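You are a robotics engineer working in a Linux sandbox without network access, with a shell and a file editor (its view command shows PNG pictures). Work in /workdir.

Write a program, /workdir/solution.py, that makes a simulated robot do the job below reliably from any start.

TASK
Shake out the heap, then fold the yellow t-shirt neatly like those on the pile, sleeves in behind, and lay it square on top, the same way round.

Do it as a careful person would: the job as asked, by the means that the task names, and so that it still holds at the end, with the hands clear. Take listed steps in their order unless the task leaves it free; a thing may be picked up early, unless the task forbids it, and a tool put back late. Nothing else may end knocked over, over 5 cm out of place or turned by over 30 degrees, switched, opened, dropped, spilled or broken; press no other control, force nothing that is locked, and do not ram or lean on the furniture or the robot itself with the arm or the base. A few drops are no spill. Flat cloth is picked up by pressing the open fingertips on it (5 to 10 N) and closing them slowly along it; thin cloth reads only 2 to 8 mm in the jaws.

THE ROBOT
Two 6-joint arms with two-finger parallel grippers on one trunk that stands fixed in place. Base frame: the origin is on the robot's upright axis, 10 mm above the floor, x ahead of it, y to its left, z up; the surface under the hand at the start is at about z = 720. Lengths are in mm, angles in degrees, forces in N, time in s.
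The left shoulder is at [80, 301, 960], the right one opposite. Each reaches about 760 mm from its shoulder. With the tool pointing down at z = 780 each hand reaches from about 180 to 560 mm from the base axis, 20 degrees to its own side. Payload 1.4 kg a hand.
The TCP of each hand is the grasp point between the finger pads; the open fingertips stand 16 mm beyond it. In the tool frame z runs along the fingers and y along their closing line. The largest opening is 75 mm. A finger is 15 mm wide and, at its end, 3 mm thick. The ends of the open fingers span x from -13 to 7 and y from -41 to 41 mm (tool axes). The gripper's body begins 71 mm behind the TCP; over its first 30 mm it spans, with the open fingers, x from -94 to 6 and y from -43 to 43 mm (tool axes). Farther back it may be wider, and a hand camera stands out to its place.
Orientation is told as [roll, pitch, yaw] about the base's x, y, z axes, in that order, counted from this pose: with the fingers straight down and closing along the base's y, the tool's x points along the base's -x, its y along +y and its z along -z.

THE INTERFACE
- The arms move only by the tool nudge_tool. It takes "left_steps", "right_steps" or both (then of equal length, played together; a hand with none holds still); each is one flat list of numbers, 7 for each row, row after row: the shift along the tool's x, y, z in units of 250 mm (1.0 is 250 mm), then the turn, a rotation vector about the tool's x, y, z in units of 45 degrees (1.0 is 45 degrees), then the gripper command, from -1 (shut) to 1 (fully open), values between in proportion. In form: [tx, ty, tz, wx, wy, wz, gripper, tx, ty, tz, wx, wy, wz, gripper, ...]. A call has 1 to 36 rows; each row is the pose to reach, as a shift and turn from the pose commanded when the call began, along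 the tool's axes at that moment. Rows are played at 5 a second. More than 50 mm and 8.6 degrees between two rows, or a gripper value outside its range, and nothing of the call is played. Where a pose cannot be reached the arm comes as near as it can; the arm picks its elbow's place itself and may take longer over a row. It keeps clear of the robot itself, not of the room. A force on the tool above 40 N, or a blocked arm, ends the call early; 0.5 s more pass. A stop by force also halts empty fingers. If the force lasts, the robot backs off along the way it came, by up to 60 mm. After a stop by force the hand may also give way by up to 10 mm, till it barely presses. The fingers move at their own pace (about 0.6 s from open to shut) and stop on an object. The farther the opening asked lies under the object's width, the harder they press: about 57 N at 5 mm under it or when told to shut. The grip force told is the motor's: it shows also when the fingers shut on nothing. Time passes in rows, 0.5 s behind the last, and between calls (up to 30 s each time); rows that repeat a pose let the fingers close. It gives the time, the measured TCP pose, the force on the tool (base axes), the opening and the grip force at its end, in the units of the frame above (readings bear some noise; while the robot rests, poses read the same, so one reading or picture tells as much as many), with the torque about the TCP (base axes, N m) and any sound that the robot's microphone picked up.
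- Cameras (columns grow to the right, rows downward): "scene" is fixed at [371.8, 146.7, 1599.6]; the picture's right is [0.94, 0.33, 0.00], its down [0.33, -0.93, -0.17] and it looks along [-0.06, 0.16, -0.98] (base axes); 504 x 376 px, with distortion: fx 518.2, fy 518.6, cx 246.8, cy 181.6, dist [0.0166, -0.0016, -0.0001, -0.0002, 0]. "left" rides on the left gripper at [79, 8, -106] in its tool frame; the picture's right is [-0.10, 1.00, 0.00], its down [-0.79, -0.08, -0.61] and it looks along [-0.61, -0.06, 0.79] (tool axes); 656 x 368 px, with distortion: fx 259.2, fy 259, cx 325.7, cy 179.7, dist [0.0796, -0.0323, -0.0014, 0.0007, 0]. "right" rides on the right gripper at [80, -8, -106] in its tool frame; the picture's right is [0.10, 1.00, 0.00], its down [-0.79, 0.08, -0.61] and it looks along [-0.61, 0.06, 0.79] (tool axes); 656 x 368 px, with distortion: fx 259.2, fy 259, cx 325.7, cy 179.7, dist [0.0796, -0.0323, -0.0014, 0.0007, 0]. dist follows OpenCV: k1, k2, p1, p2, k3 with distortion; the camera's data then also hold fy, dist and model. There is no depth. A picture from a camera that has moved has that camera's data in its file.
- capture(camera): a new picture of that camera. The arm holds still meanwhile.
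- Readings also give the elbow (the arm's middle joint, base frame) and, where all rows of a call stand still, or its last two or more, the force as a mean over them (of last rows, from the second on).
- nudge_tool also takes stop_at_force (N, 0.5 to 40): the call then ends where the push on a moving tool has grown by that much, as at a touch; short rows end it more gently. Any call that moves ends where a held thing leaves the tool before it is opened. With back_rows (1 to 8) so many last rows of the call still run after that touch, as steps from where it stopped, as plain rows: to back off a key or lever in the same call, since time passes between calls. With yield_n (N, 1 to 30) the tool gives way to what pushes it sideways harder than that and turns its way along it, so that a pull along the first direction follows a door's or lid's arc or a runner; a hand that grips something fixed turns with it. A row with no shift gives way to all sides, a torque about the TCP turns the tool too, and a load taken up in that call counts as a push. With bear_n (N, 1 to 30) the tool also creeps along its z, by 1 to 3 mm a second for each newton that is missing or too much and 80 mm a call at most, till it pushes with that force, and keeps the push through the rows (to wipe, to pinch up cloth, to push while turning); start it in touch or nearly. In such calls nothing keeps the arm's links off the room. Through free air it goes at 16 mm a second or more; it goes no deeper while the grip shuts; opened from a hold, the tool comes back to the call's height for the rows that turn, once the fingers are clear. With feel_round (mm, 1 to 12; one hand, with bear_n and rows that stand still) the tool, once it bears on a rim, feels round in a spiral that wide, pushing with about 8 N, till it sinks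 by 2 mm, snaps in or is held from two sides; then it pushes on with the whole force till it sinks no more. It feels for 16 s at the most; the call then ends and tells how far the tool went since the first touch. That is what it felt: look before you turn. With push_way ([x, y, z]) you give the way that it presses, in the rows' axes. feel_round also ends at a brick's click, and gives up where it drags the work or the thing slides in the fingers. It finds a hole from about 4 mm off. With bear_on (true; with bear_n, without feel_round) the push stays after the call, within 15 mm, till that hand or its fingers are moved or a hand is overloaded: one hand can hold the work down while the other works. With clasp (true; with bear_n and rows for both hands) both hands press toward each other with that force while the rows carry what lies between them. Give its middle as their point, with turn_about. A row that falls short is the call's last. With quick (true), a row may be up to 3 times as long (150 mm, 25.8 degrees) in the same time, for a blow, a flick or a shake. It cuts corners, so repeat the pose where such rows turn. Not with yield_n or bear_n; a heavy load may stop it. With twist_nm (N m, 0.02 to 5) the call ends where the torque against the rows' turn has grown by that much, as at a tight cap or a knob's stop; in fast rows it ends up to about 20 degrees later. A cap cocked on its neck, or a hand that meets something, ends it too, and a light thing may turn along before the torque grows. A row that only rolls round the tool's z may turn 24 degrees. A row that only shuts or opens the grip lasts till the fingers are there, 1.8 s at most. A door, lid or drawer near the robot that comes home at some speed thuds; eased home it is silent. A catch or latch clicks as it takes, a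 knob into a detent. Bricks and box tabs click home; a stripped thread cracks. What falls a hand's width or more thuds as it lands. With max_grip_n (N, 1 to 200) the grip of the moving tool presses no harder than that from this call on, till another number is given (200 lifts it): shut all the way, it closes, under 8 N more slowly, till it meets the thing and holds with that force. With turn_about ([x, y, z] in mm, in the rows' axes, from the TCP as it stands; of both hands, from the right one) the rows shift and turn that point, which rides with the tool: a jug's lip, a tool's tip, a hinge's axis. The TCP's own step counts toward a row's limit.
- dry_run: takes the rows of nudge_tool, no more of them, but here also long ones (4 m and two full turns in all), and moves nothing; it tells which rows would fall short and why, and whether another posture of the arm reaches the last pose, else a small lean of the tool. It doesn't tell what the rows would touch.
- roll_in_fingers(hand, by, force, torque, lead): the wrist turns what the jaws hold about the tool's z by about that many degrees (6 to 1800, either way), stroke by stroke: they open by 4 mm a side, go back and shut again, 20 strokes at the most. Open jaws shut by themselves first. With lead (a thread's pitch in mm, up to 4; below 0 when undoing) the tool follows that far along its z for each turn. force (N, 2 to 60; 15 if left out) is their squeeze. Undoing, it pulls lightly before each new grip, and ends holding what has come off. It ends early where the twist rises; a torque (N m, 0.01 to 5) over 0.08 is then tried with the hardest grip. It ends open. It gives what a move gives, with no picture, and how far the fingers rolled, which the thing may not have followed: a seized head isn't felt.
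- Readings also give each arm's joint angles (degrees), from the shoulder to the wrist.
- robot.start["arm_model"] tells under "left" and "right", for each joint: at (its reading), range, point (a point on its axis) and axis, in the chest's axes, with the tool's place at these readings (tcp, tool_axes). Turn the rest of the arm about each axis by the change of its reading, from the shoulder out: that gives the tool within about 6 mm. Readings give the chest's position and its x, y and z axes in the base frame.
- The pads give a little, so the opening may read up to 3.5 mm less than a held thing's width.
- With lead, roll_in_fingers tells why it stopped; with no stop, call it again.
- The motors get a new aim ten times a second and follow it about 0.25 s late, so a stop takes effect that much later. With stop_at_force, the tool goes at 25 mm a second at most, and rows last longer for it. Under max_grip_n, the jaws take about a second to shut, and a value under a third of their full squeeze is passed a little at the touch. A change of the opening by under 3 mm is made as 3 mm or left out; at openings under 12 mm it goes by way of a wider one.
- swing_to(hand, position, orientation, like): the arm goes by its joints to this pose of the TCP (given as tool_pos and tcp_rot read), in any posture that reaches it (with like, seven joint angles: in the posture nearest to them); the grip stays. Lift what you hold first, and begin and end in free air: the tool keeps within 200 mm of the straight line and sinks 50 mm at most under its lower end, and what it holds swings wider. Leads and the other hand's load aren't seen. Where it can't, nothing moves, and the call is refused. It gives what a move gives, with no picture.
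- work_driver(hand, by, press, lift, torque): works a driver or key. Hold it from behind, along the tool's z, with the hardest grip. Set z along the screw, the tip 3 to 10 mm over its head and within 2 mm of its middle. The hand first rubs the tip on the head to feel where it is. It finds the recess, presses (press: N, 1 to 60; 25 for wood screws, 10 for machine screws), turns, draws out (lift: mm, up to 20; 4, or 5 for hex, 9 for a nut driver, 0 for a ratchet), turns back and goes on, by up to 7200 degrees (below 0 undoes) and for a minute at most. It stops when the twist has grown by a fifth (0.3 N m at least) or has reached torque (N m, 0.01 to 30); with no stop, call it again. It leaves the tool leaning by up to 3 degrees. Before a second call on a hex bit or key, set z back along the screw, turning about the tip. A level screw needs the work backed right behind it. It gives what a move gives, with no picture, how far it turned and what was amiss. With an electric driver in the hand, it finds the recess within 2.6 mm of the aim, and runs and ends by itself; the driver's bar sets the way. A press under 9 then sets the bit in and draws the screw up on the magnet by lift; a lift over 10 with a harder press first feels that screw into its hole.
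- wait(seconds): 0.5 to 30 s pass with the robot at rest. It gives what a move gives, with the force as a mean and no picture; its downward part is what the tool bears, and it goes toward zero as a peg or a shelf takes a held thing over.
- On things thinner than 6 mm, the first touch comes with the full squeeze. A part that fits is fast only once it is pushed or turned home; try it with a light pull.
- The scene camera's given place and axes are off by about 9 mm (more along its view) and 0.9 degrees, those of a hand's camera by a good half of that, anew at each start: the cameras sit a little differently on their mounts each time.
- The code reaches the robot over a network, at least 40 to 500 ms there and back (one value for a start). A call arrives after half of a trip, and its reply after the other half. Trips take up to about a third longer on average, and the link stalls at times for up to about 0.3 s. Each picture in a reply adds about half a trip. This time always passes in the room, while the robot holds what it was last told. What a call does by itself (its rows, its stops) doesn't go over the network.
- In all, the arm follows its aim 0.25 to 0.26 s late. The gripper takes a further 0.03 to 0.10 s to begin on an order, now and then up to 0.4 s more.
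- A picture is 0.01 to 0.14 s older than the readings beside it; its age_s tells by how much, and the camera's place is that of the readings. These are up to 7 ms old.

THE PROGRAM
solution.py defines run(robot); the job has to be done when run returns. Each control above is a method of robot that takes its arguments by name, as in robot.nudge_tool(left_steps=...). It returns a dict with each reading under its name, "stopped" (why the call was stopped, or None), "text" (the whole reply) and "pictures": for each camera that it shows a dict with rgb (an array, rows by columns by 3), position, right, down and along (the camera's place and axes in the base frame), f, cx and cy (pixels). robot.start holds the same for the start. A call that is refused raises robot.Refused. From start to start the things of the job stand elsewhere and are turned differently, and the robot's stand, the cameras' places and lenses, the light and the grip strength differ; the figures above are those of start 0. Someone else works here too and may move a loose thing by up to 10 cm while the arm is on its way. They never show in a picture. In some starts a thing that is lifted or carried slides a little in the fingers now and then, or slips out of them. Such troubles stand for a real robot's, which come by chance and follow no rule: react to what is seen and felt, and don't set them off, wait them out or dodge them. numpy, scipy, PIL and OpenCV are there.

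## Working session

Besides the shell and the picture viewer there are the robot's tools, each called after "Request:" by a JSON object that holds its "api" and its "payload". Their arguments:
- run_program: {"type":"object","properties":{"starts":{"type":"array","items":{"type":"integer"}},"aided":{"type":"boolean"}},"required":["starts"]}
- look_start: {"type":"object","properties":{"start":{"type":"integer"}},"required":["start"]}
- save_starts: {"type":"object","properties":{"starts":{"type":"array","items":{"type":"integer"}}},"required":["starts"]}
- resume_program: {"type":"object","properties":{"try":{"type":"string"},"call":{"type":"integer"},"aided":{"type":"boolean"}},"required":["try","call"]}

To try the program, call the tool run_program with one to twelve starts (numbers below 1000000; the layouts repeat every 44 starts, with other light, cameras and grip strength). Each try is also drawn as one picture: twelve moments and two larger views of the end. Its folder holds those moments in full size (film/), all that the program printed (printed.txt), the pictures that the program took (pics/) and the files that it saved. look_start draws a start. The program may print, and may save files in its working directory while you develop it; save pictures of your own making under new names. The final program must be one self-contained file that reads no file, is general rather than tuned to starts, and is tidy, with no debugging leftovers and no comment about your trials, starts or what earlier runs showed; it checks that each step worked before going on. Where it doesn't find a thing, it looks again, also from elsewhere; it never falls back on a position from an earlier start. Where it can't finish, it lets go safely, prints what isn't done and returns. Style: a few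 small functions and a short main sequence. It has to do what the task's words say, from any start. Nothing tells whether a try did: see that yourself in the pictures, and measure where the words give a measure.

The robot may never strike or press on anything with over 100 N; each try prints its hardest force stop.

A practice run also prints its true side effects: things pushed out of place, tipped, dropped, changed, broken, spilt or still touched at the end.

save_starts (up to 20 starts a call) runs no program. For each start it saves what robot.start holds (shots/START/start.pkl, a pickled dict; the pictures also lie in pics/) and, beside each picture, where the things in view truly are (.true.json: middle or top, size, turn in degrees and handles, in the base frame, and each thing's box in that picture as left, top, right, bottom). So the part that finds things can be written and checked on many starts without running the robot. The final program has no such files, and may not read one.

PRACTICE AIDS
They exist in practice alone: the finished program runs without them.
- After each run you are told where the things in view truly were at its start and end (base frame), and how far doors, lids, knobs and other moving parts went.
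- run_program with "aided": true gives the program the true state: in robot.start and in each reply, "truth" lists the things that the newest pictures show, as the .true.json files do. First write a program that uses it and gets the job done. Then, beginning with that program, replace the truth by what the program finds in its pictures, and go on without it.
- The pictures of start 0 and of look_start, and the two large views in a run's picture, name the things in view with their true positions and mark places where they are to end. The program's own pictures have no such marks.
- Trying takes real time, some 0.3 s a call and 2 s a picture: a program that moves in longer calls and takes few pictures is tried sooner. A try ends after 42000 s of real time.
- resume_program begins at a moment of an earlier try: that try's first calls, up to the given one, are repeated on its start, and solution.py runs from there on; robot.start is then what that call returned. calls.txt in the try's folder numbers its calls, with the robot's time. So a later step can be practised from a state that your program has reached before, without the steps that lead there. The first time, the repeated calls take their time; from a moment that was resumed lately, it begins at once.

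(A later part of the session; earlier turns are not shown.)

```bash
cd /workdir && ls && ls src dev runs | head -100 && wc -l src/*.py
```

```text
__pycache__
dev
pics
runs
shots
solution.py
src
src081
src083
src084
src085
src087
src089
src089b
src093
src095
src097
srcX
srcY
start0
view
dev:
balls.npy
cal2.py
cal3.py
cal4.py
calcheck.py
caldata.pkl
caldata2.pkl
calfit.py
cat.py
chain.py
clean.py
colfit.py
fake.py
film.py
flaps.py
grid.py
handover.py
hem.py
hooks.py
l2.sh
last.sh
ld.py
lib.py
main.py
main_open.py
mk.sh
mk2.sh
mont.py
neat.py
nth.py
pinches.py
seq.py
show.py
show.sh
src.py
stereo.py
strips.py
sub.py
sum.sh
tickets
tops.py
tp.py
truth.py
tv.py
vis.py

runs:
003_start0
004_start3
005_start0
005_start1
005_start12
005_start19
006_start0
006_start1
006_start10
006_start11
006_start14
006_start15
006_start17
006_start18
006_start2
006_start3
006_start4
006_start8
007_start2
008_start3
009_start2
010_start2
011_start2
012_start2
013_start0
013_start1
013_start12
013_start17
013_start19
013_start2
013_start3
013_start7
014_start2
015_start2
016_start2
017_start3
018_start3
019_start3
020_start3
021_start3
022_start3
023_start3
024_start2
025_start2
026_start2
027_start2
028_start2
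029_start2
030_start0
030_start1
030_start2
030_start3
  120 src/a_geometry.py
  143 src/b_vision.py
  161 src/c_rig.py
  154 src/d_calibrate.py
  302 src/e_spread.py
  244 src/f_fold.py
   29 src/g_main.py
 1153 total
```

```bash
cd /workdir && cat src/a_geometry.py src/b_vision.py
```

```text
"""Shake out a heaped t-shirt, fold it with the sleeves behind and lay it on the pile."""
from contextlib import suppress
from itertools import product

import cv2
import numpy as np
from scipy import ndimage
from scipy.optimize import least_squares
from scipy.spatial.transform import Rotation

LEFT, RIGHT = HANDS = ("left", "right")
SIDES = {LEFT: 1, RIGHT: -1}
ARM_BASE = {LEFT: np.array([60.0, 300.0]), RIGHT: np.array([60.0, -300.0])}
SHOULDER_OUT, SHOULDER_Z, UPPER_ARM, FOREARM, WRIST_LINK = 20.0, 960.0, 264.0, 252.2, 74.0
JOINT_MIN = np.array([-130, -80, 19, -70, -80, -113])
JOINT_MAX = np.array([130, 110, 156, 98, 80, 113])
TIP = np.array([-3.0, 0.0, 16.0])  # fingertips from the TCP, tool axes
WRIST = np.array([-41.0, 0.0, -182.3])  # wrist from the fingertips
LENS = np.array([82.0, 0.0, -122.0])  # hand camera from the fingertips
MOTOR = np.array([-72.0, 0.0, -110.0])  # the far end of the gripper's body
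PALM = np.array(list(product((-90, 10), (-45, 45), [-87])))  # the corners of the gripper's body
TRUNK = np.array([197, 520, 895])  # camera and motor have to stay beyond one of these
COLUMN = 112.0  # and so far from the arm's upright axis
DOWN = np.diag([-1.0, 1.0, -1.0])
REACH = 674.0  # on the table, from an arm's base
OPEN = 75.0
FINGER_HALF = 10.0
EVASIONS = np.array(sorted(product(range(-30, 31, 3), range(-50, 61)), key=lambda e: np.hypot(*e)))  # of yaw and lean
JOINT_STIFFNESS = np.array([80e3, 80e3, 40e3])  # shoulder, elbow, wrist: N mm per radian
# How far off the readings may be: the six joints, the arm's base, the camera's turn and its shift.
LIKELY_ERROR = np.array([0.3, 0.6, 0.5, 3, 3, 3, 12, 12, 4, 0.4, 0.4, 0.4, 5, 5, 6])
JOINTS, BASE, LENS_TURN, LENS_SHIFT = slice(0, 6), slice(6, 9), slice(9, 12), slice(12, 15)
PARK = {LEFT: dict(at=(230, 640), h=220, yaw=60, lean=10), RIGHT: dict(at=(290, -480), h=240, yaw=0, lean=10)}
READY = {LEFT: dict(at=(400, 420), h=200, yaw=10, lean=10, roll=0, spin=0),
         RIGHT: dict(at=(240, 40), h=200, yaw=62, lean=15, roll=0, spin=0)}
WORK_MIDDLE = np.array([440.0, 380.0])
LAID = np.array([285.0, 280.0])  # where the laid shirt's near edge has to be for both hands to reach its right shoulder
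HEM_X, STRIP_Y = 675.0, 280.0  # where the shirt has to lie for both hands to reach its shoulders
HANDOVER = np.array([348.0, 205.0])  # where both hands can pick up cloth
# Half the outline of the spread shirt: along it from the collar, and across from its middle line.
HALF_SHIRT = np.array([(13, 0), (0, 57), (37, 133), (110, 235), (188, 198), (183, 157), (425, 157)], float)
HALF_FLOPPED = np.array([(123, 0), (123, 120), (135, 235), (175, 235), (200, 157), (425, 157)], float)  # shoulders fallen over
HALF_STRIP = np.array([(13, 0), (0, 57), (15, 92), (425, 80)], float)  # side folded in
SHIRT_LENGTH = HALF_SHIRT[:, 0].max()
CUFF_SPAN = 2 * HALF_SHIRT[:, 1].max() - 10
SHOULDER = 97.0  # the middle of a shoulder seam, from the middle line
SLEEVE_BAND = (35, 195)  # between these distances from the collar lie the sleeves
PATIENCE = 1800.0  # seconds after which the shirt is not spread out anew


class Failed(Exception):
    """A step did not work."""


# ---------------------------------------------------------------- geometry

def heading(degrees):
    return np.array([np.cos(np.radians(degrees)), np.sin(np.radians(degrees))])


def bearing(vector):
    return float(np.degrees(np.arctan2(vector[1], vector[0])))


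def wrap(degrees):
    return (degrees + 180) % 360 - 180


def length(vector):
    return np.linalg.norm(vector, axis=-1)


def tool_axes(yaw, lean, roll=0.0, spin=0.0):
    """Fingers down and turned by yaw; their tips then point ahead by lean and to the left by roll, and spin."""
    angles = np.stack(np.broadcast_arrays(yaw, -np.asarray(lean), roll), -1)
    spun = Rotation.from_euler("z", spin, degrees=True).as_matrix()
    return Rotation.from_euler("ZYX", angles, degrees=True).as_matrix() @ spun @ DOWN


def joints_for(hand, tip, axes):
    """The arm's joint angles for a pose of the fingertips."""
    wrist = tip + axes @ WRIST
    away = wrist[..., :2] - ARM_BASE[hand]
    swing = np.arctan2(away[..., 1], away[..., 0])
    cos, sin = np.cos(swing)[..., None], np.sin(swing)[..., None]
    out = cos * axes[..., 0, :] + sin * axes[..., 1, :]
    across = cos * axes[..., 1, :] - sin * axes[..., 0, :]
    pitch = np.arctan2(out[..., 2], -axes[..., 2, 2])
    r = length(away) - SHOULDER_OUT - WRIST_LINK * np.sin(pitch)
    z = wrist[..., 2] - SHOULDER_Z + WRIST_LINK * np.cos(pitch)
    elbow = np.arccos(np.clip((r * r + z * z - UPPER_ARM ** 2 - FOREARM ** 2) / (2 * UPPER_ARM * FOREARM), -1, 1))
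    shoulder = np.arctan2(r, z) - np.arctan2(FOREARM * np.sin(elbow), UPPER_ARM + FOREARM * np.cos(elbow))
    return np.degrees(np.stack([swing, shoulder, elbow, np.pi - pitch - shoulder - elbow,
                                np.arcsin(np.clip(across[..., 2], -1, 1)),
                                np.arctan2(-across[..., 0], across[..., 1])], -1))


def pose_for(hand, joints):
    """The pose of the fingertips at these joint angles."""
    swing, shoulder, elbow, nod, tilt, spin = joints
    pitch = 180 - shoulder - elbow - nod
    z, r = UPPER_ARM * heading(shoulder) + FOREARM * heading(shoulder + elbow) + WRIST_LINK * heading(180 - pitch)
    axes = tool_axes(swing, pitch, tilt, spin)
    wrist = np.append(ARM_BASE[hand] + (SHOULDER_OUT + r) * heading(swing), SHOULDER_Z + z)
    return wrist - axes @ WRIST, axes


def steps_between(hand, start, end, step, turn):
    """In how many even steps the joints get from start to end, if the tool may only move and turn so far in each."""
    for count in range(1, 200):
        tips, axes = map(np.array, zip(*[pose_for(hand, joints[:6]) for joints in np.linspace(start, end, count + 1)]))
        turns = Rotation.from_matrix(axes[1:] @ axes[:-1].transpose(0, 2, 1)).magnitude()
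        if length(np.diff(tips - axes @ TIP, axis=0)).max() < step and turns.max() < np.radians(turn):
            break
    return count


def within_range(joints):
    return ((joints > JOINT_MIN) & (joints < JOINT_MAX)).all(-1)


# ---------------------------------------------------------------- pictures

def project(picture, place, axes, points):
    """Pixels of points, for a camera at that place with those axes; far outside where out of view."""
    local = (points - place) @ axes
    depth = np.maximum(local[..., 2], 1e-3)
    x, y = local[..., 0] / depth, local[..., 1] / depth
    k1, k2, p1, p2, k3 = picture["dist"]
    r = np.minimum(x * x + y * y, 2.6)
    scale = 1 + k1 * r + k2 * r * r + k3 * r ** 3
    x, y = np.clip(x, -3, 3), np.clip(y, -3, 3)
    return np.stack([picture["f"] * (x * scale + 2 * p1 * x * y + p2 * (r + 2 * x * x)) + picture["cx"],
                     picture["fy"] * (y * scale + 2 * p2 * x * y + p1 * (r + 2 * y * y)) + picture["cy"]], -1)


def clear_of_gripper(picture, tip, axes):
    """Which pixels of a hand camera its own open gripper leaves free."""
    finger = np.array([(-13, 33, 6), (15, 33, 6), (15, 46, 6), (-13, 46, 6),
                       (15, 30, -66), (15, 68, -66), (-60, 30, -76), (-60, 90, -76)])
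    body = np.array([(x, y, -84) for x in (16, -90) for y in (-66, 66)])
    free = np.ones(picture["rgb"].shape[:2], np.uint8)
    for part in (finger, finger * [1, -1, 1], body):
        pixels = project(picture, picture["place"], picture["axes"], tip + part @ axes.T)
        cv2.fillConvexPoly(free, cv2.convexHull(pixels.astype(np.int32)), 0)
    return free


class TopView:
    """A level plane as seen from above, pieced together from pictures; cloth within the box to ignore does not count."""

    def __init__(self, pictures, z, ignore=None, low=(120, -480), high=(920, 920), cell=2.0):
        self.low, self.cell = np.array(low, float), cell
        self.xy = np.stack(np.meshgrid(*[np.arange(a, b, cell) for a, b in zip(low, high)], indexing="ij"), -1)
        points = np.dstack([self.xy, np.full(self.xy.shape[:2], z)])
        self.rgb = np.zeros(points.shape, np.float32)
        slant = np.full(points.shape[:2], np.inf)
        for picture in pictures:
            pixels = project(picture, picture["place"], picture["axes"], points).astype(np.float32)
            own = length(self.xy - picture["place"][:2]) / (picture["place"][2] - z)
            better = (cv2.remap(picture["free"], pixels, None, cv2.INTER_NEAREST) > 0) & (own < np.minimum(slant, 1.6))
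            self.rgb[better] = cv2.remap(picture["rgb"], pixels, None, cv2.INTER_LINEAR,
                                         borderMode=cv2.BORDER_REPLICATE)[better]
            slant[better] = own[better]
        self.seen = np.isfinite(slant)
        self.known = self.seen & ~ignore.covers(self.xy, 20) if ignore else self.seen
        red, green, blue = cv2.split(cv2.GaussianBlur(self.rgb, (0, 0), 1.5 / cell))
        yellow = (np.minimum(red, green) - blue > 0.26 * (red + 12)) & (green - blue > 0.5 * (red - blue))
        self.cloth = ndimage.binary_opening(ndimage.binary_fill_holes(yellow & self.seen), iterations=2)

    def garments(self):
        """The yellow patches, largest first."""
        labels, count = ndimage.label(self.cloth & self.known)
        patches = [labels == k for k in range(1, count + 1)]
        return sorted((p for p in patches if p.sum() * self.cell ** 2 > 8000), key=np.sum, reverse=True)

    def inks(self, patch):
        """Maps of the share of browner, of paler and of dark dull marks among a patch's plain cloth."""
        red, green, blue = cv2.split(cv2.GaussianBlur(self.rgb, (0, 0), 1 / self.cell) + 8)
        hue, light = [value / np.median(value[patch]) for value in (green / red, green)]
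        pallor = blue / green - np.median((blue / green)[patch])
        inner = ndimage.binary_erosion(ndimage.binary_closing(patch, iterations=10), iterations=2)
        return [cv2.GaussianBlur(np.float32(marks & inner), (0, 0), 12 / self.cell)
                for marks in (hue < 0.9, pallor > 0.25, (hue < 0.98) & (pallor > 0.1) & (light < 0.6))]

    def printed(self, patch):
        """Where a patch has the most of both browner and paler marks, and their share there."""
        share = np.minimum(*self.inks(patch)[:2])
        return self.xy[np.unravel_index(share.argmax(), share.shape)], share.max()

    def shade(self, points):
        """How deep the narrow shadows of edges and creases are at these points."""
        light = cv2.GaussianBlur(np.log(self.rgb[..., 1] + 10), (0, 0), 0.8)
        cells = (np.asarray(points) - self.low) / self.cell
        return ndimage.map_coordinates(cv2.morphologyEx(light, cv2.MORPH_BLACKHAT, np.ones((11, 11))), np.moveaxis(cells, -1, 0), order=1)


class Box:
    """A rectangle on the table: u runs along it from its middle, v to the left."""

    def __init__(self, middle, direction, size=(0, 0), top=0):
        self.middle, self.direction, self.size, self.top = np.asarray(middle, float), direction, np.asarray(size, float), top
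        self.axes = np.array([heading(direction), heading(direction + 90)])

    def at(self, u, v):
        return self.middle + u * self.axes[0] + v * self.axes[1]

    def local(self, points):
        return (points - self.middle) @ self.axes.T

    def covers(self, points, margin=0):
        return (abs(self.local(points)) < self.size / 2 + margin).all(-1)


class Garment:
    """A yellow patch in a top view."""

    def __init__(self, view, patch):
        self.view, self.patch = view, patch
        self.points = view.xy[patch]
        self.area = patch.sum() * view.cell ** 2
        contour = max(cv2.findContours(patch.astype(np.uint8), cv2.RETR_EXTERNAL, cv2.CHAIN_APPROX_NONE)[0], key=len)
        self.outline = view.xy[contour[:, 0, 1], contour[:, 0, 0]]
        self.depth = ndimage.distance_transform_edt(patch)[patch] * view.cell
        self.mark, _ = view.printed(patch)

    def shows_print(self, box):
        """Whether the print is to be seen on the part that lies within a box."""
        part = self.patch & box.covers(self.view.xy)
        return part.any() and sum(marks.max() for marks in self.view.inks(part)[1:]) > 0.2

    def farthest(self, direction, inside=0, among=True):
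        """The point farthest in a direction among those that lie so far inside the outline."""
        points = self.points[(self.depth >= inside) & among]
        if not len(points):
            raise Failed("there is no cloth where it should be")
        return points[np.argmax(points @ heading(direction))]

    def box(self, roughly):
        """The rectangle whose sides follow the outline best, pointing roughly in this direction."""
        def misfit(x):
            return (abs(Box(x[:2], x[2]).local(self.outline)) - x[3:] / 2).max(-1)

        turns = roughly + np.arange(-45, 46, 3)
        spans = [np.ptp(Box((0, 0), turn).local(self.outline), axis=0) for turn in turns]
        best = np.argmin(np.prod(spans, -1))
        x = least_squares(misfit, [*self.points.mean(0), turns[best], *spans[best]], loss="soft_l1", f_scale=3).x
        return Box(x[:2], x[2], x[3:])

    def as_spread(self, left_half=HALF_SHIRT, right_half=HALF_SHIRT):
        """Where the shirt begins if it lies in this shape with its collar toward the robot, and their overlap."""
        shape = np.vstack([left_half, right_half[::-1] * [1, -1]]).astype(np.float32)

        def inside_by(x, points):
            return np.array([cv2.pointPolygonTest(shape, tuple(p), True) for p in Box(x[:2], x[2]).local(points)])

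        guess = self.points[:, 0].max() - SHIRT_LENGTH, self.points[:, 1].mean(), 0
        x = least_squares(inside_by, guess, args=(self.outline[::3],), loss="cauchy", f_scale=6,
                          jac=lambda x, p: np.transpose([inside_by(x + d, p) - inside_by(x - d, p) for d in np.eye(3) / 2])).x
        known = self.view.known[::4, ::4]
        covered, cloth = inside_by(x, self.view.xy[::4, ::4][known]) > 0, self.patch[::4, ::4][known]
        return Box(x[:2], x[2]), (covered & cloth).sum() / (covered | cloth).sum()
```

```bash
cd /workdir && cat src/c_rig.py src/d_calibrate.py
```

```text
# ---------------------------------------------------------------- the robot

class Rig:
    """Both arms and their cameras, with the errors of their readings taken out.

    A hand's state is: at (x, y), h (of its lowest point over the table), yaw, lean, roll, spin, grip (opening) and press (N).
    """

    def __init__(self, robot):
        self.robot, self.reading = robot, robot.start
        self.table, self.pile = 730.0, None
        self.error = {hand: np.zeros(len(LIKELY_ERROR)) for hand in HANDS}
        self.state, self.command, self.mount = {hand: dict(grip=OPEN) for hand in HANDS}, {}, {}
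        for hand in HANDS:
            tip, axes = self.read_pose(hand)
            picture = robot.start["pictures"][hand]
            lens = np.stack([picture[k] for k in ("right", "down", "along")], -1)
            self.mount[hand] = axes.T @ (picture["position"] - tip), axes.T @ lens
        self.take_bearings()
        self.read_state()

    def read_pose(self, hand):
        axes = Rotation.from_euler("xyz", self.reading[hand + "_tcp_rot"], degrees=True).as_matrix() @ DOWN
        return self.reading[hand + "_tool_pos"] + axes @ TIP, axes

    def true_pose(self, hand):
        tip, axes = pose_for(hand, joints_for(hand, *self.read_pose(hand)) + self.error[hand][JOINTS])
        return tip + self.error[hand][BASE], axes

    def read_state(self):
        for hand in HANDS:
            tip, axes = self.true_pose(hand)
            yaw, pitch, roll = Rotation.from_matrix(axes @ DOWN).as_euler("ZYX", degrees=True)
            self.state[hand] = dict(at=tip[:2], h=tip[2] - self.table, yaw=yaw, lean=-pitch, roll=roll, spin=0,
                                    grip=self.state[hand]["grip"], press=0)

    def take_bearings(self, hands=HANDS):
        """Make the poses now read the commanded ones."""
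        for hand in hands:
            self.command[hand] = self.read_pose(hand)
            with suppress(self.robot.Refused):
                self.robot.swing_to(hand=hand, position=list(self.reading[hand + "_tool_pos"]),
                                    orientation=list(self.reading[hand + "_tcp_rot"]),
                                    like=list(self.reading[hand + "_joint angles"]))

    def clears_pile(self, tip, axes):
        """Whether camera and body of a gripper stay off the pile in these poses."""
        parts = np.array([tip + axes @ LENS - [0, 0, 16], *[tip + axes @ corner for corner in PALM]])
        return not self.pile or ~(self.pile.covers(parts[..., :2], 30) & (parts[..., 2] < self.table + self.pile.top + 10)).any(0)

    def aim(self, hand, state):
        """The joint angles to command for a state, turning and leaning the hand where it must; or None."""
        error, spin = self.error[hand], 0
        tip = np.append(state["at"], self.table + state["h"]) - error[BASE]
        for _ in range(3):
            wrist = (joints_for(hand, tip, tool_axes(state["yaw"], state["lean"], state["roll"], spin)) - error[JOINTS])[5]
            spin += np.clip(state["spin"] - spin, JOINT_MIN[5] + 3 - wrist, JOINT_MAX[5] - 3 - wrist)
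        options = tool_axes(state["yaw"] + EVASIONS[:, 0], state["lean"] + EVASIONS[:, 1], state["roll"], spin)
        tips = tip + np.outer(abs(options[:, 2, :2]) @ [FINGER_HALF, state["grip"] / 2], [0, 0, 1])
        joints = joints_for(hand, tips, options) - error[JOINTS]
        usable = within_range(joints)
        for part in (tips + options @ LENS, tips + options @ MOTOR):
            usable &= (abs(part) > TRUNK).any(-1) & (part[:, 2] > self.table + 38) & (length(part[:, :2] - ARM_BASE[hand]) > COLUMN)
        if not usable.any():
            return None
        joints = joints[np.argmax(usable * (1 + self.clears_pile(tips + error[BASE], options)))]
        links = [SHOULDER_OUT, UPPER_ARM * heading(joints[1])[1], FOREARM * heading(joints[1] + joints[2])[1]]
        levers = length(state["at"] - ARM_BASE[hand]) - np.cumsum(links)
        joints[1:4] += np.degrees(state["press"] * levers / JOINT_STIFFNESS)
        return joints

    def reaches(self, hand, *points):
        return all(self.aim(hand, {**self.state[hand], **point}) is not None for point in points)

    def way_to(self, hand, start, goal, count):
        """Evenly spaced joint angles and openings from one state to another: straight if possible."""
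        states = [{key: value + (goal[key] - value) * k / count for key, value in start.items()} for k in range(1, count + 1)]
        aims = {k: joints for k, state in enumerate(states, 1) if (joints := self.aim(hand, state)) is not None}
        if count not in aims:
            raise Failed(f"{np.round(goal['at'])} is out of the {hand} hand's reach")
        return [np.append(aims[min(n for n in aims if n >= k)], state["grip"]) for k, state in enumerate(states, 1)]

    def move(self, ways, quick=False, step=None):
        """Take each hand through its list of waypoints; a waypoint names what changes. Quick moves go by the joints."""
        step, turn = step or (110 if quick else 45), 24 if quick else 8
        state = dict(self.state)
        rows = {hand: [np.append(joints_for(hand, *self.command[hand]), state[hand]["grip"])] for hand in ways}
        for points in zip(*ways.values()):
            goals = {hand: {key: np.asarray(point.get(key, value), float) for key, value in state[hand].items()}
                     for hand, point in zip(ways, points)}
            count = max(point.get("rows", 1) for point in points)
            for hand in () if quick else ways:
                count = max(count, steps_between(hand, rows[hand][-1], *self.way_to(hand, state[hand], goals[hand], 1), step, turn))
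            for aims in zip(*[self.way_to(hand, state[hand], goals[hand], count) for hand in ways]):
                parts = max(steps_between(hand, rows[hand][-1], aim, max(step, 48), turn) for hand, aim in zip(ways, aims))
                for hand, aim in zip(ways, aims):
                    rows[hand] += list(np.linspace(rows[hand][-1], aim, parts + 1)[1:])
            state.update(goals)
        self.state = state
        for first in range(1, len(rows[hand]), 36):
            self.play({hand: [(*pose_for(hand, row[:6]), row[6]) for row in rows[hand][first:first + 36]] for hand in ways}, quick)

    def play(self, rows, quick):
        steps = {}
        for hand, poses in rows.items():
            tip0, axes0 = self.command[hand]
            steps[hand + "_steps"] = [float(value) for tip, axes, grip in poses for value in (
                *axes0.T @ (tip - axes @ TIP - tip0 + axes0 @ TIP) / 250,
                *Rotation.from_matrix(axes0.T @ axes).as_rotvec(degrees=True) / 45,
                np.clip(2 * grip / OPEN - 1, -1, 1))]
            self.command[hand] = poses[-1][:2]
        try:
            self.reading = self.robot.nudge_tool(quick=quick, **steps)
            trouble = self.reading["stopped"] or next((key for key in self.reading if "out of reach" in key), None)
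        except self.robot.Refused as refusal:
            trouble = str(refusal)
        if trouble:
            short = max(length((self.read_pose(hand)[0] - self.command[hand][0])[:2]) for hand in rows)
            self.take_bearings()
            if self.reading.get("stopped") or short > 20:
                self.read_state()
                raise Failed(trouble)

    def camera(self, picture, error):
        """The true place and axes of the camera that took a picture."""
        offset, lens = self.mount[picture["hand"]]
        tip, axes = pose_for(picture["hand"], picture["joints"] + error[JOINTS])
        turn = Rotation.from_rotvec(error[LENS_TURN], degrees=True).as_matrix()
        return tip + error[BASE] + axes @ (offset + error[LENS_SHIFT]), axes @ turn @ lens

    def look(self, hand, **where):
        """Take a picture with a hand's camera from a waypoint."""
        self.move({hand: [{"grip": OPEN, "roll": 0, "spin": 0, "press": 0, **where}, {}]}, quick=True)
        return self.picture(hand)

    def picture(self, hand):
        picture = dict(self.robot.capture(camera=hand)["pictures"][hand], hand=hand)
        picture.update(place=picture["position"], axes=np.stack([picture[k] for k in ("right", "down", "along")], -1))
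        offset, lens = self.mount[hand]
        axes = picture["axes"] @ lens.T
        tip = picture["place"] - axes @ offset
        picture.update(joints=joints_for(hand, tip, axes), free=clear_of_gripper(picture, tip, axes))
        picture["place"], picture["axes"] = self.camera(picture, self.error[hand])
        return picture

    def close_view(self, hand, height, low, high, cell=2.0):
        """What a hand sees from where it is, between two corners."""
        picture = self.picture(hand)
        return TopView([dict(picture, free=picture["free"] + 1)], self.table + height, None, low, high, cell)

    def park(self, hand):
        """Raise a hand, upright if it can be, and take it aside."""
        state = dict(self.state[hand], h=max(self.state[hand]["h"], 160), press=0)
        raised = [point for point in (dict(state, roll=0), state) if self.reaches(hand, point)]
        self.move({hand: raised[:1] + [dict(PARK[hand], roll=0, spin=0, press=0, grip=OPEN)]}, quick=True)
        self.take_bearings([hand])

    def holds(self, hand, least=0.3):
        return self.reading[hand + "_gripper_width"] > least


# ---------------------------------------------------------------- getting to know the place

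def find_print(rig):
    """Where the print of the pile's top shirt is, and a picture that shows all of it."""
    stations = [-80, -220, 50]
    for _ in range(6):
        picture = rig.look(RIGHT, at=(275, stations[0]), h=250, yaw=0, lean=-5)
        stations.append(stations.pop(0))
        view = TopView([picture], rig.table + 40)
        for spot, strength in map(view.printed, view.garments()):
            print('patch', spot, strength)  # DEV
            if strength > 0.2 and view.seen[length(view.xy - spot) < 45].all():
                return np.append(spot, rig.table + 40), picture
            if strength > 0.2:
                stations.insert(0, spot[1])
    raise Failed("the pile is not to be seen")


def viewpoints(rig, hand, mark):
    """Widely differing waypoints from which a hand's camera sees the mark."""
    options = np.array(list(product(range(-100, 101, 10), range(-20, 41, 10), range(-30, 31, 15),
                                    range(-36, 37, 12), (240, 300, 360))), float)
    turn, lean, roll, aside, distance = options.T
    yaw = bearing(mark[:2] - ARM_BASE[hand]) + turn
    axes = tool_axes(yaw, lean, roll)
    ray = np.stack(np.broadcast_arrays(-0.36, np.tan(np.radians(aside)), 1), -1)
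    lens = mark - np.einsum("nij,nj->ni", axes, ray * (distance / length(ray))[:, None])
    tip = lens - axes @ LENS
    usable = (within_range(joints_for(hand, tip, axes)) & within_range(joints_for(hand, tip + [0, 0, FINGER_HALF], axes))
              & (tip[:, 0] > 235) & (lens[:, 0] > 210) & (tip[:, 2] > mark[2] + 110) & (lens[:, 2] > mark[2] + 0.65 * distance))
    for part in (LENS, MOTOR, WRIST):
        usable &= length((tip + axes @ part)[:, :2] - ARM_BASE[hand] * [1, -1]) > 260  # clear of the other arm
    for wish_turn, wish in product((-90, 0, 90), ((-20, 0, -36, 240), (30, 0, -36, 360), (30, 0, 36, 240), (-20, 0, 36, 360))):
        k = np.argmin(length((options - [wish_turn, *wish]) / [10, 15, 40, 12, 80]) + 1e3 * ~usable)
        yield dict(at=tip[k, :2], h=tip[k, 2] - rig.table, yaw=yaw[k], lean=lean[k], roll=roll[k])


def sight(picture, pattern, mark):
    """The pixel at which a picture shows the pattern that lies near the mark, or None."""
    view = TopView([picture], mark[2], None, mark[:2] - 120, mark[:2] + 120, 1.0)
    if not view.cloth.any():
        return None
    view.rgb[~view.seen] = np.median(view.rgb[view.cloth], 0)
    match = cv2.matchTemplate(view.rgb, pattern, cv2.TM_CCOEFF_NORMED)
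    middle = view.xy[np.unravel_index(match.argmax(), match.shape)] + (np.array(pattern.shape[:2]) - 1) / 2
    if match.max() < 0.7 or not view.seen[length(view.xy - middle) < 18].all():
        return None
    return project(picture, picture["place"], picture["axes"], np.append(middle, mark[2]))


def calibrate(rig):
    """Find the errors of joints and camera mounts by watching the pile's print from many sides."""
    rig.park(LEFT)
    mark, picture = find_print(rig)
    pattern = TopView([picture], mark[2], None, mark[:2] - 30, mark[:2] + 30.5, 1.0).rgb
    sightings = []
    for hand in (RIGHT, LEFT):
        pictures = [rig.look(hand, **where) for where in viewpoints(rig, hand, mark)]
        found = [(picture, pixel) for picture in pictures if (pixel := sight(picture, pattern, mark)) is not None]
        rig.park(hand)
        print(hand, 'found', len(found))  # DEV
        if len(found) < 7:
            raise Failed("the pile's print was lost from view")
        sightings += found

    def misfit(x):
        errors = dict(zip(HANDS, np.split(x[3:], 2)))
        off = [project(picture, *rig.camera(picture, errors[picture["hand"]]), mark + x[:3]) - pixel for picture, pixel in sightings]
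        return np.concatenate([np.ravel(off) / 0.7, x[3:] / np.tile(LIKELY_ERROR, 2)])

    fit = least_squares(misfit, np.zeros(3 + 2 * len(LIKELY_ERROR)), loss="soft_l1", f_scale=2)
    print('fit', np.abs(fit.fun[:-30]).mean().round(2), *np.split(fit.x[3:], 2), mark + fit.x[:3])  # DEV
    pixels, errors = np.split(abs(fit.fun), [2 * len(sightings)])
    if pixels.mean() > 3.5 or errors.max() > 5:
        raise Failed("the pile did not lie still")
    rig.error = dict(zip(HANDS, np.split(fit.x[3:], 2)))
    rig.read_state()
    return mark + fit.x[:3]


def touch(rig, hand, spot, above):
    """The height at which the fingertips, coming down from above, meet the table."""
    over = dict(at=spot, yaw=bearing(spot - ARM_BASE[hand]), lean=0, roll=0, grip=35, h=170)
    rig.move({hand: [over, dict(h=above + 15)]}, quick=True)
    for h in np.arange(above, above - 120, -7.0):
        rig.move({hand: [dict(h=h)]})
        tip, axes = rig.true_pose(hand)
        reached = tip[2] - FINGER_HALF * abs(axes[2, 0]) - rig.table
        if reached - h > 13:
            rig.move({hand: [dict(h=170)]}, quick=True)
            return reached
    raise Failed("the table was not found")


def look_down(rig, hand, direction):
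    """A picture, from high up, of the band of table that runs in this direction from the arm's base."""
    side = -1 if hand == LEFT else 1
    turn = dict(yaw=direction + 85 * side, lean=-16, roll=-28 * side)
    tip = np.append(ARM_BASE[hand] + 345 * heading(direction), 453) - tool_axes(**turn) @ LENS
    return rig.look(hand, at=tip[:2], h=tip[2], **turn)


def survey(rig, hand, near, height, ignore=None):
    """The garment nearest to a point, looked at from above until all of its outline has been seen."""
    first = bearing(near - ARM_BASE[hand])
    directions = sorted(set(np.clip(first + 18 * np.arange(-4.5, 5), -64, 64)), key=lambda d: abs(d - first))
    pictures = [look_down(rig, hand, directions.pop(0))]
    while directions:
        pictures.append(look_down(rig, hand, directions.pop(0)))
        view = TopView(pictures, rig.table + height, ignore)
        patches = view.garments()
        if patches:
            patch = min(patches, key=lambda p: length(view.xy[p] - near).min())
            hidden = view.xy[ndimage.binary_dilation(patch, iterations=5) & ~view.seen & (view.xy[..., 0] > TRUNK[0])]
            wanted = [d for d in map(bearing, hidden - ARM_BASE[hand]) if abs(d) < 70]
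            if len(wanted) < 10:
                return Garment(view, patch)
            directions.sort(key=lambda d: abs(d - wanted[0]))
    raise Failed("the garment could not be seen whole")


def find_shirt(rig, near, height=4):
    return survey(rig, LEFT, near, height, rig.pile)


def find_pile(rig, near, top, ignore=None):
    """Note the top shirt of the pile as a box that points toward its collar."""
    shirt = survey(rig, RIGHT, near, top - 8, ignore)
    rig.pile = shirt.box(bearing(shirt.points.mean(0) - shirt.mark))
    rig.pile.top = top
    pile = rig.pile; print('pile', pile.middle, round(pile.direction), pile.size, round(top), pile.local(shirt.mark)); rig.pb = (pile.middle, pile.direction, pile.size); rig.ph = top  # DEV


def bare_spot(wish, shirt, pile):
    """The spot nearest to the wished one where nothing lies on the table."""
    spots = np.array(list(product(range(250, 460, 10), range(0, 650, 10))), float)
    free = (length(spots[:, None] - shirt.points[::20]).min(1) > 55) & ~pile.covers(spots, 70)
    return spots[np.argmin(length(spots - wish) + 1e4 * ~free)]


def prepare(rig):
    """Calibrate the arms, find the pile and feel for the table."""
    mark = calibrate(rig)
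    find_pile(rig, mark[:2], mark[2] - rig.table)
    rig.park(RIGHT)
    heap = find_shirt(rig, WORK_MIDDLE)
    table = touch(rig, LEFT, bare_spot((430, 550), heap, rig.pile), rig.pile.top - 20)
    rig.park(LEFT)
    rig.error[RIGHT][BASE][2] += table - touch(rig, RIGHT, bare_spot((260, 220), heap, rig.pile), table + 14)
    rig.table += table
    rig.pile.top -= table
    rig.read_state()
```

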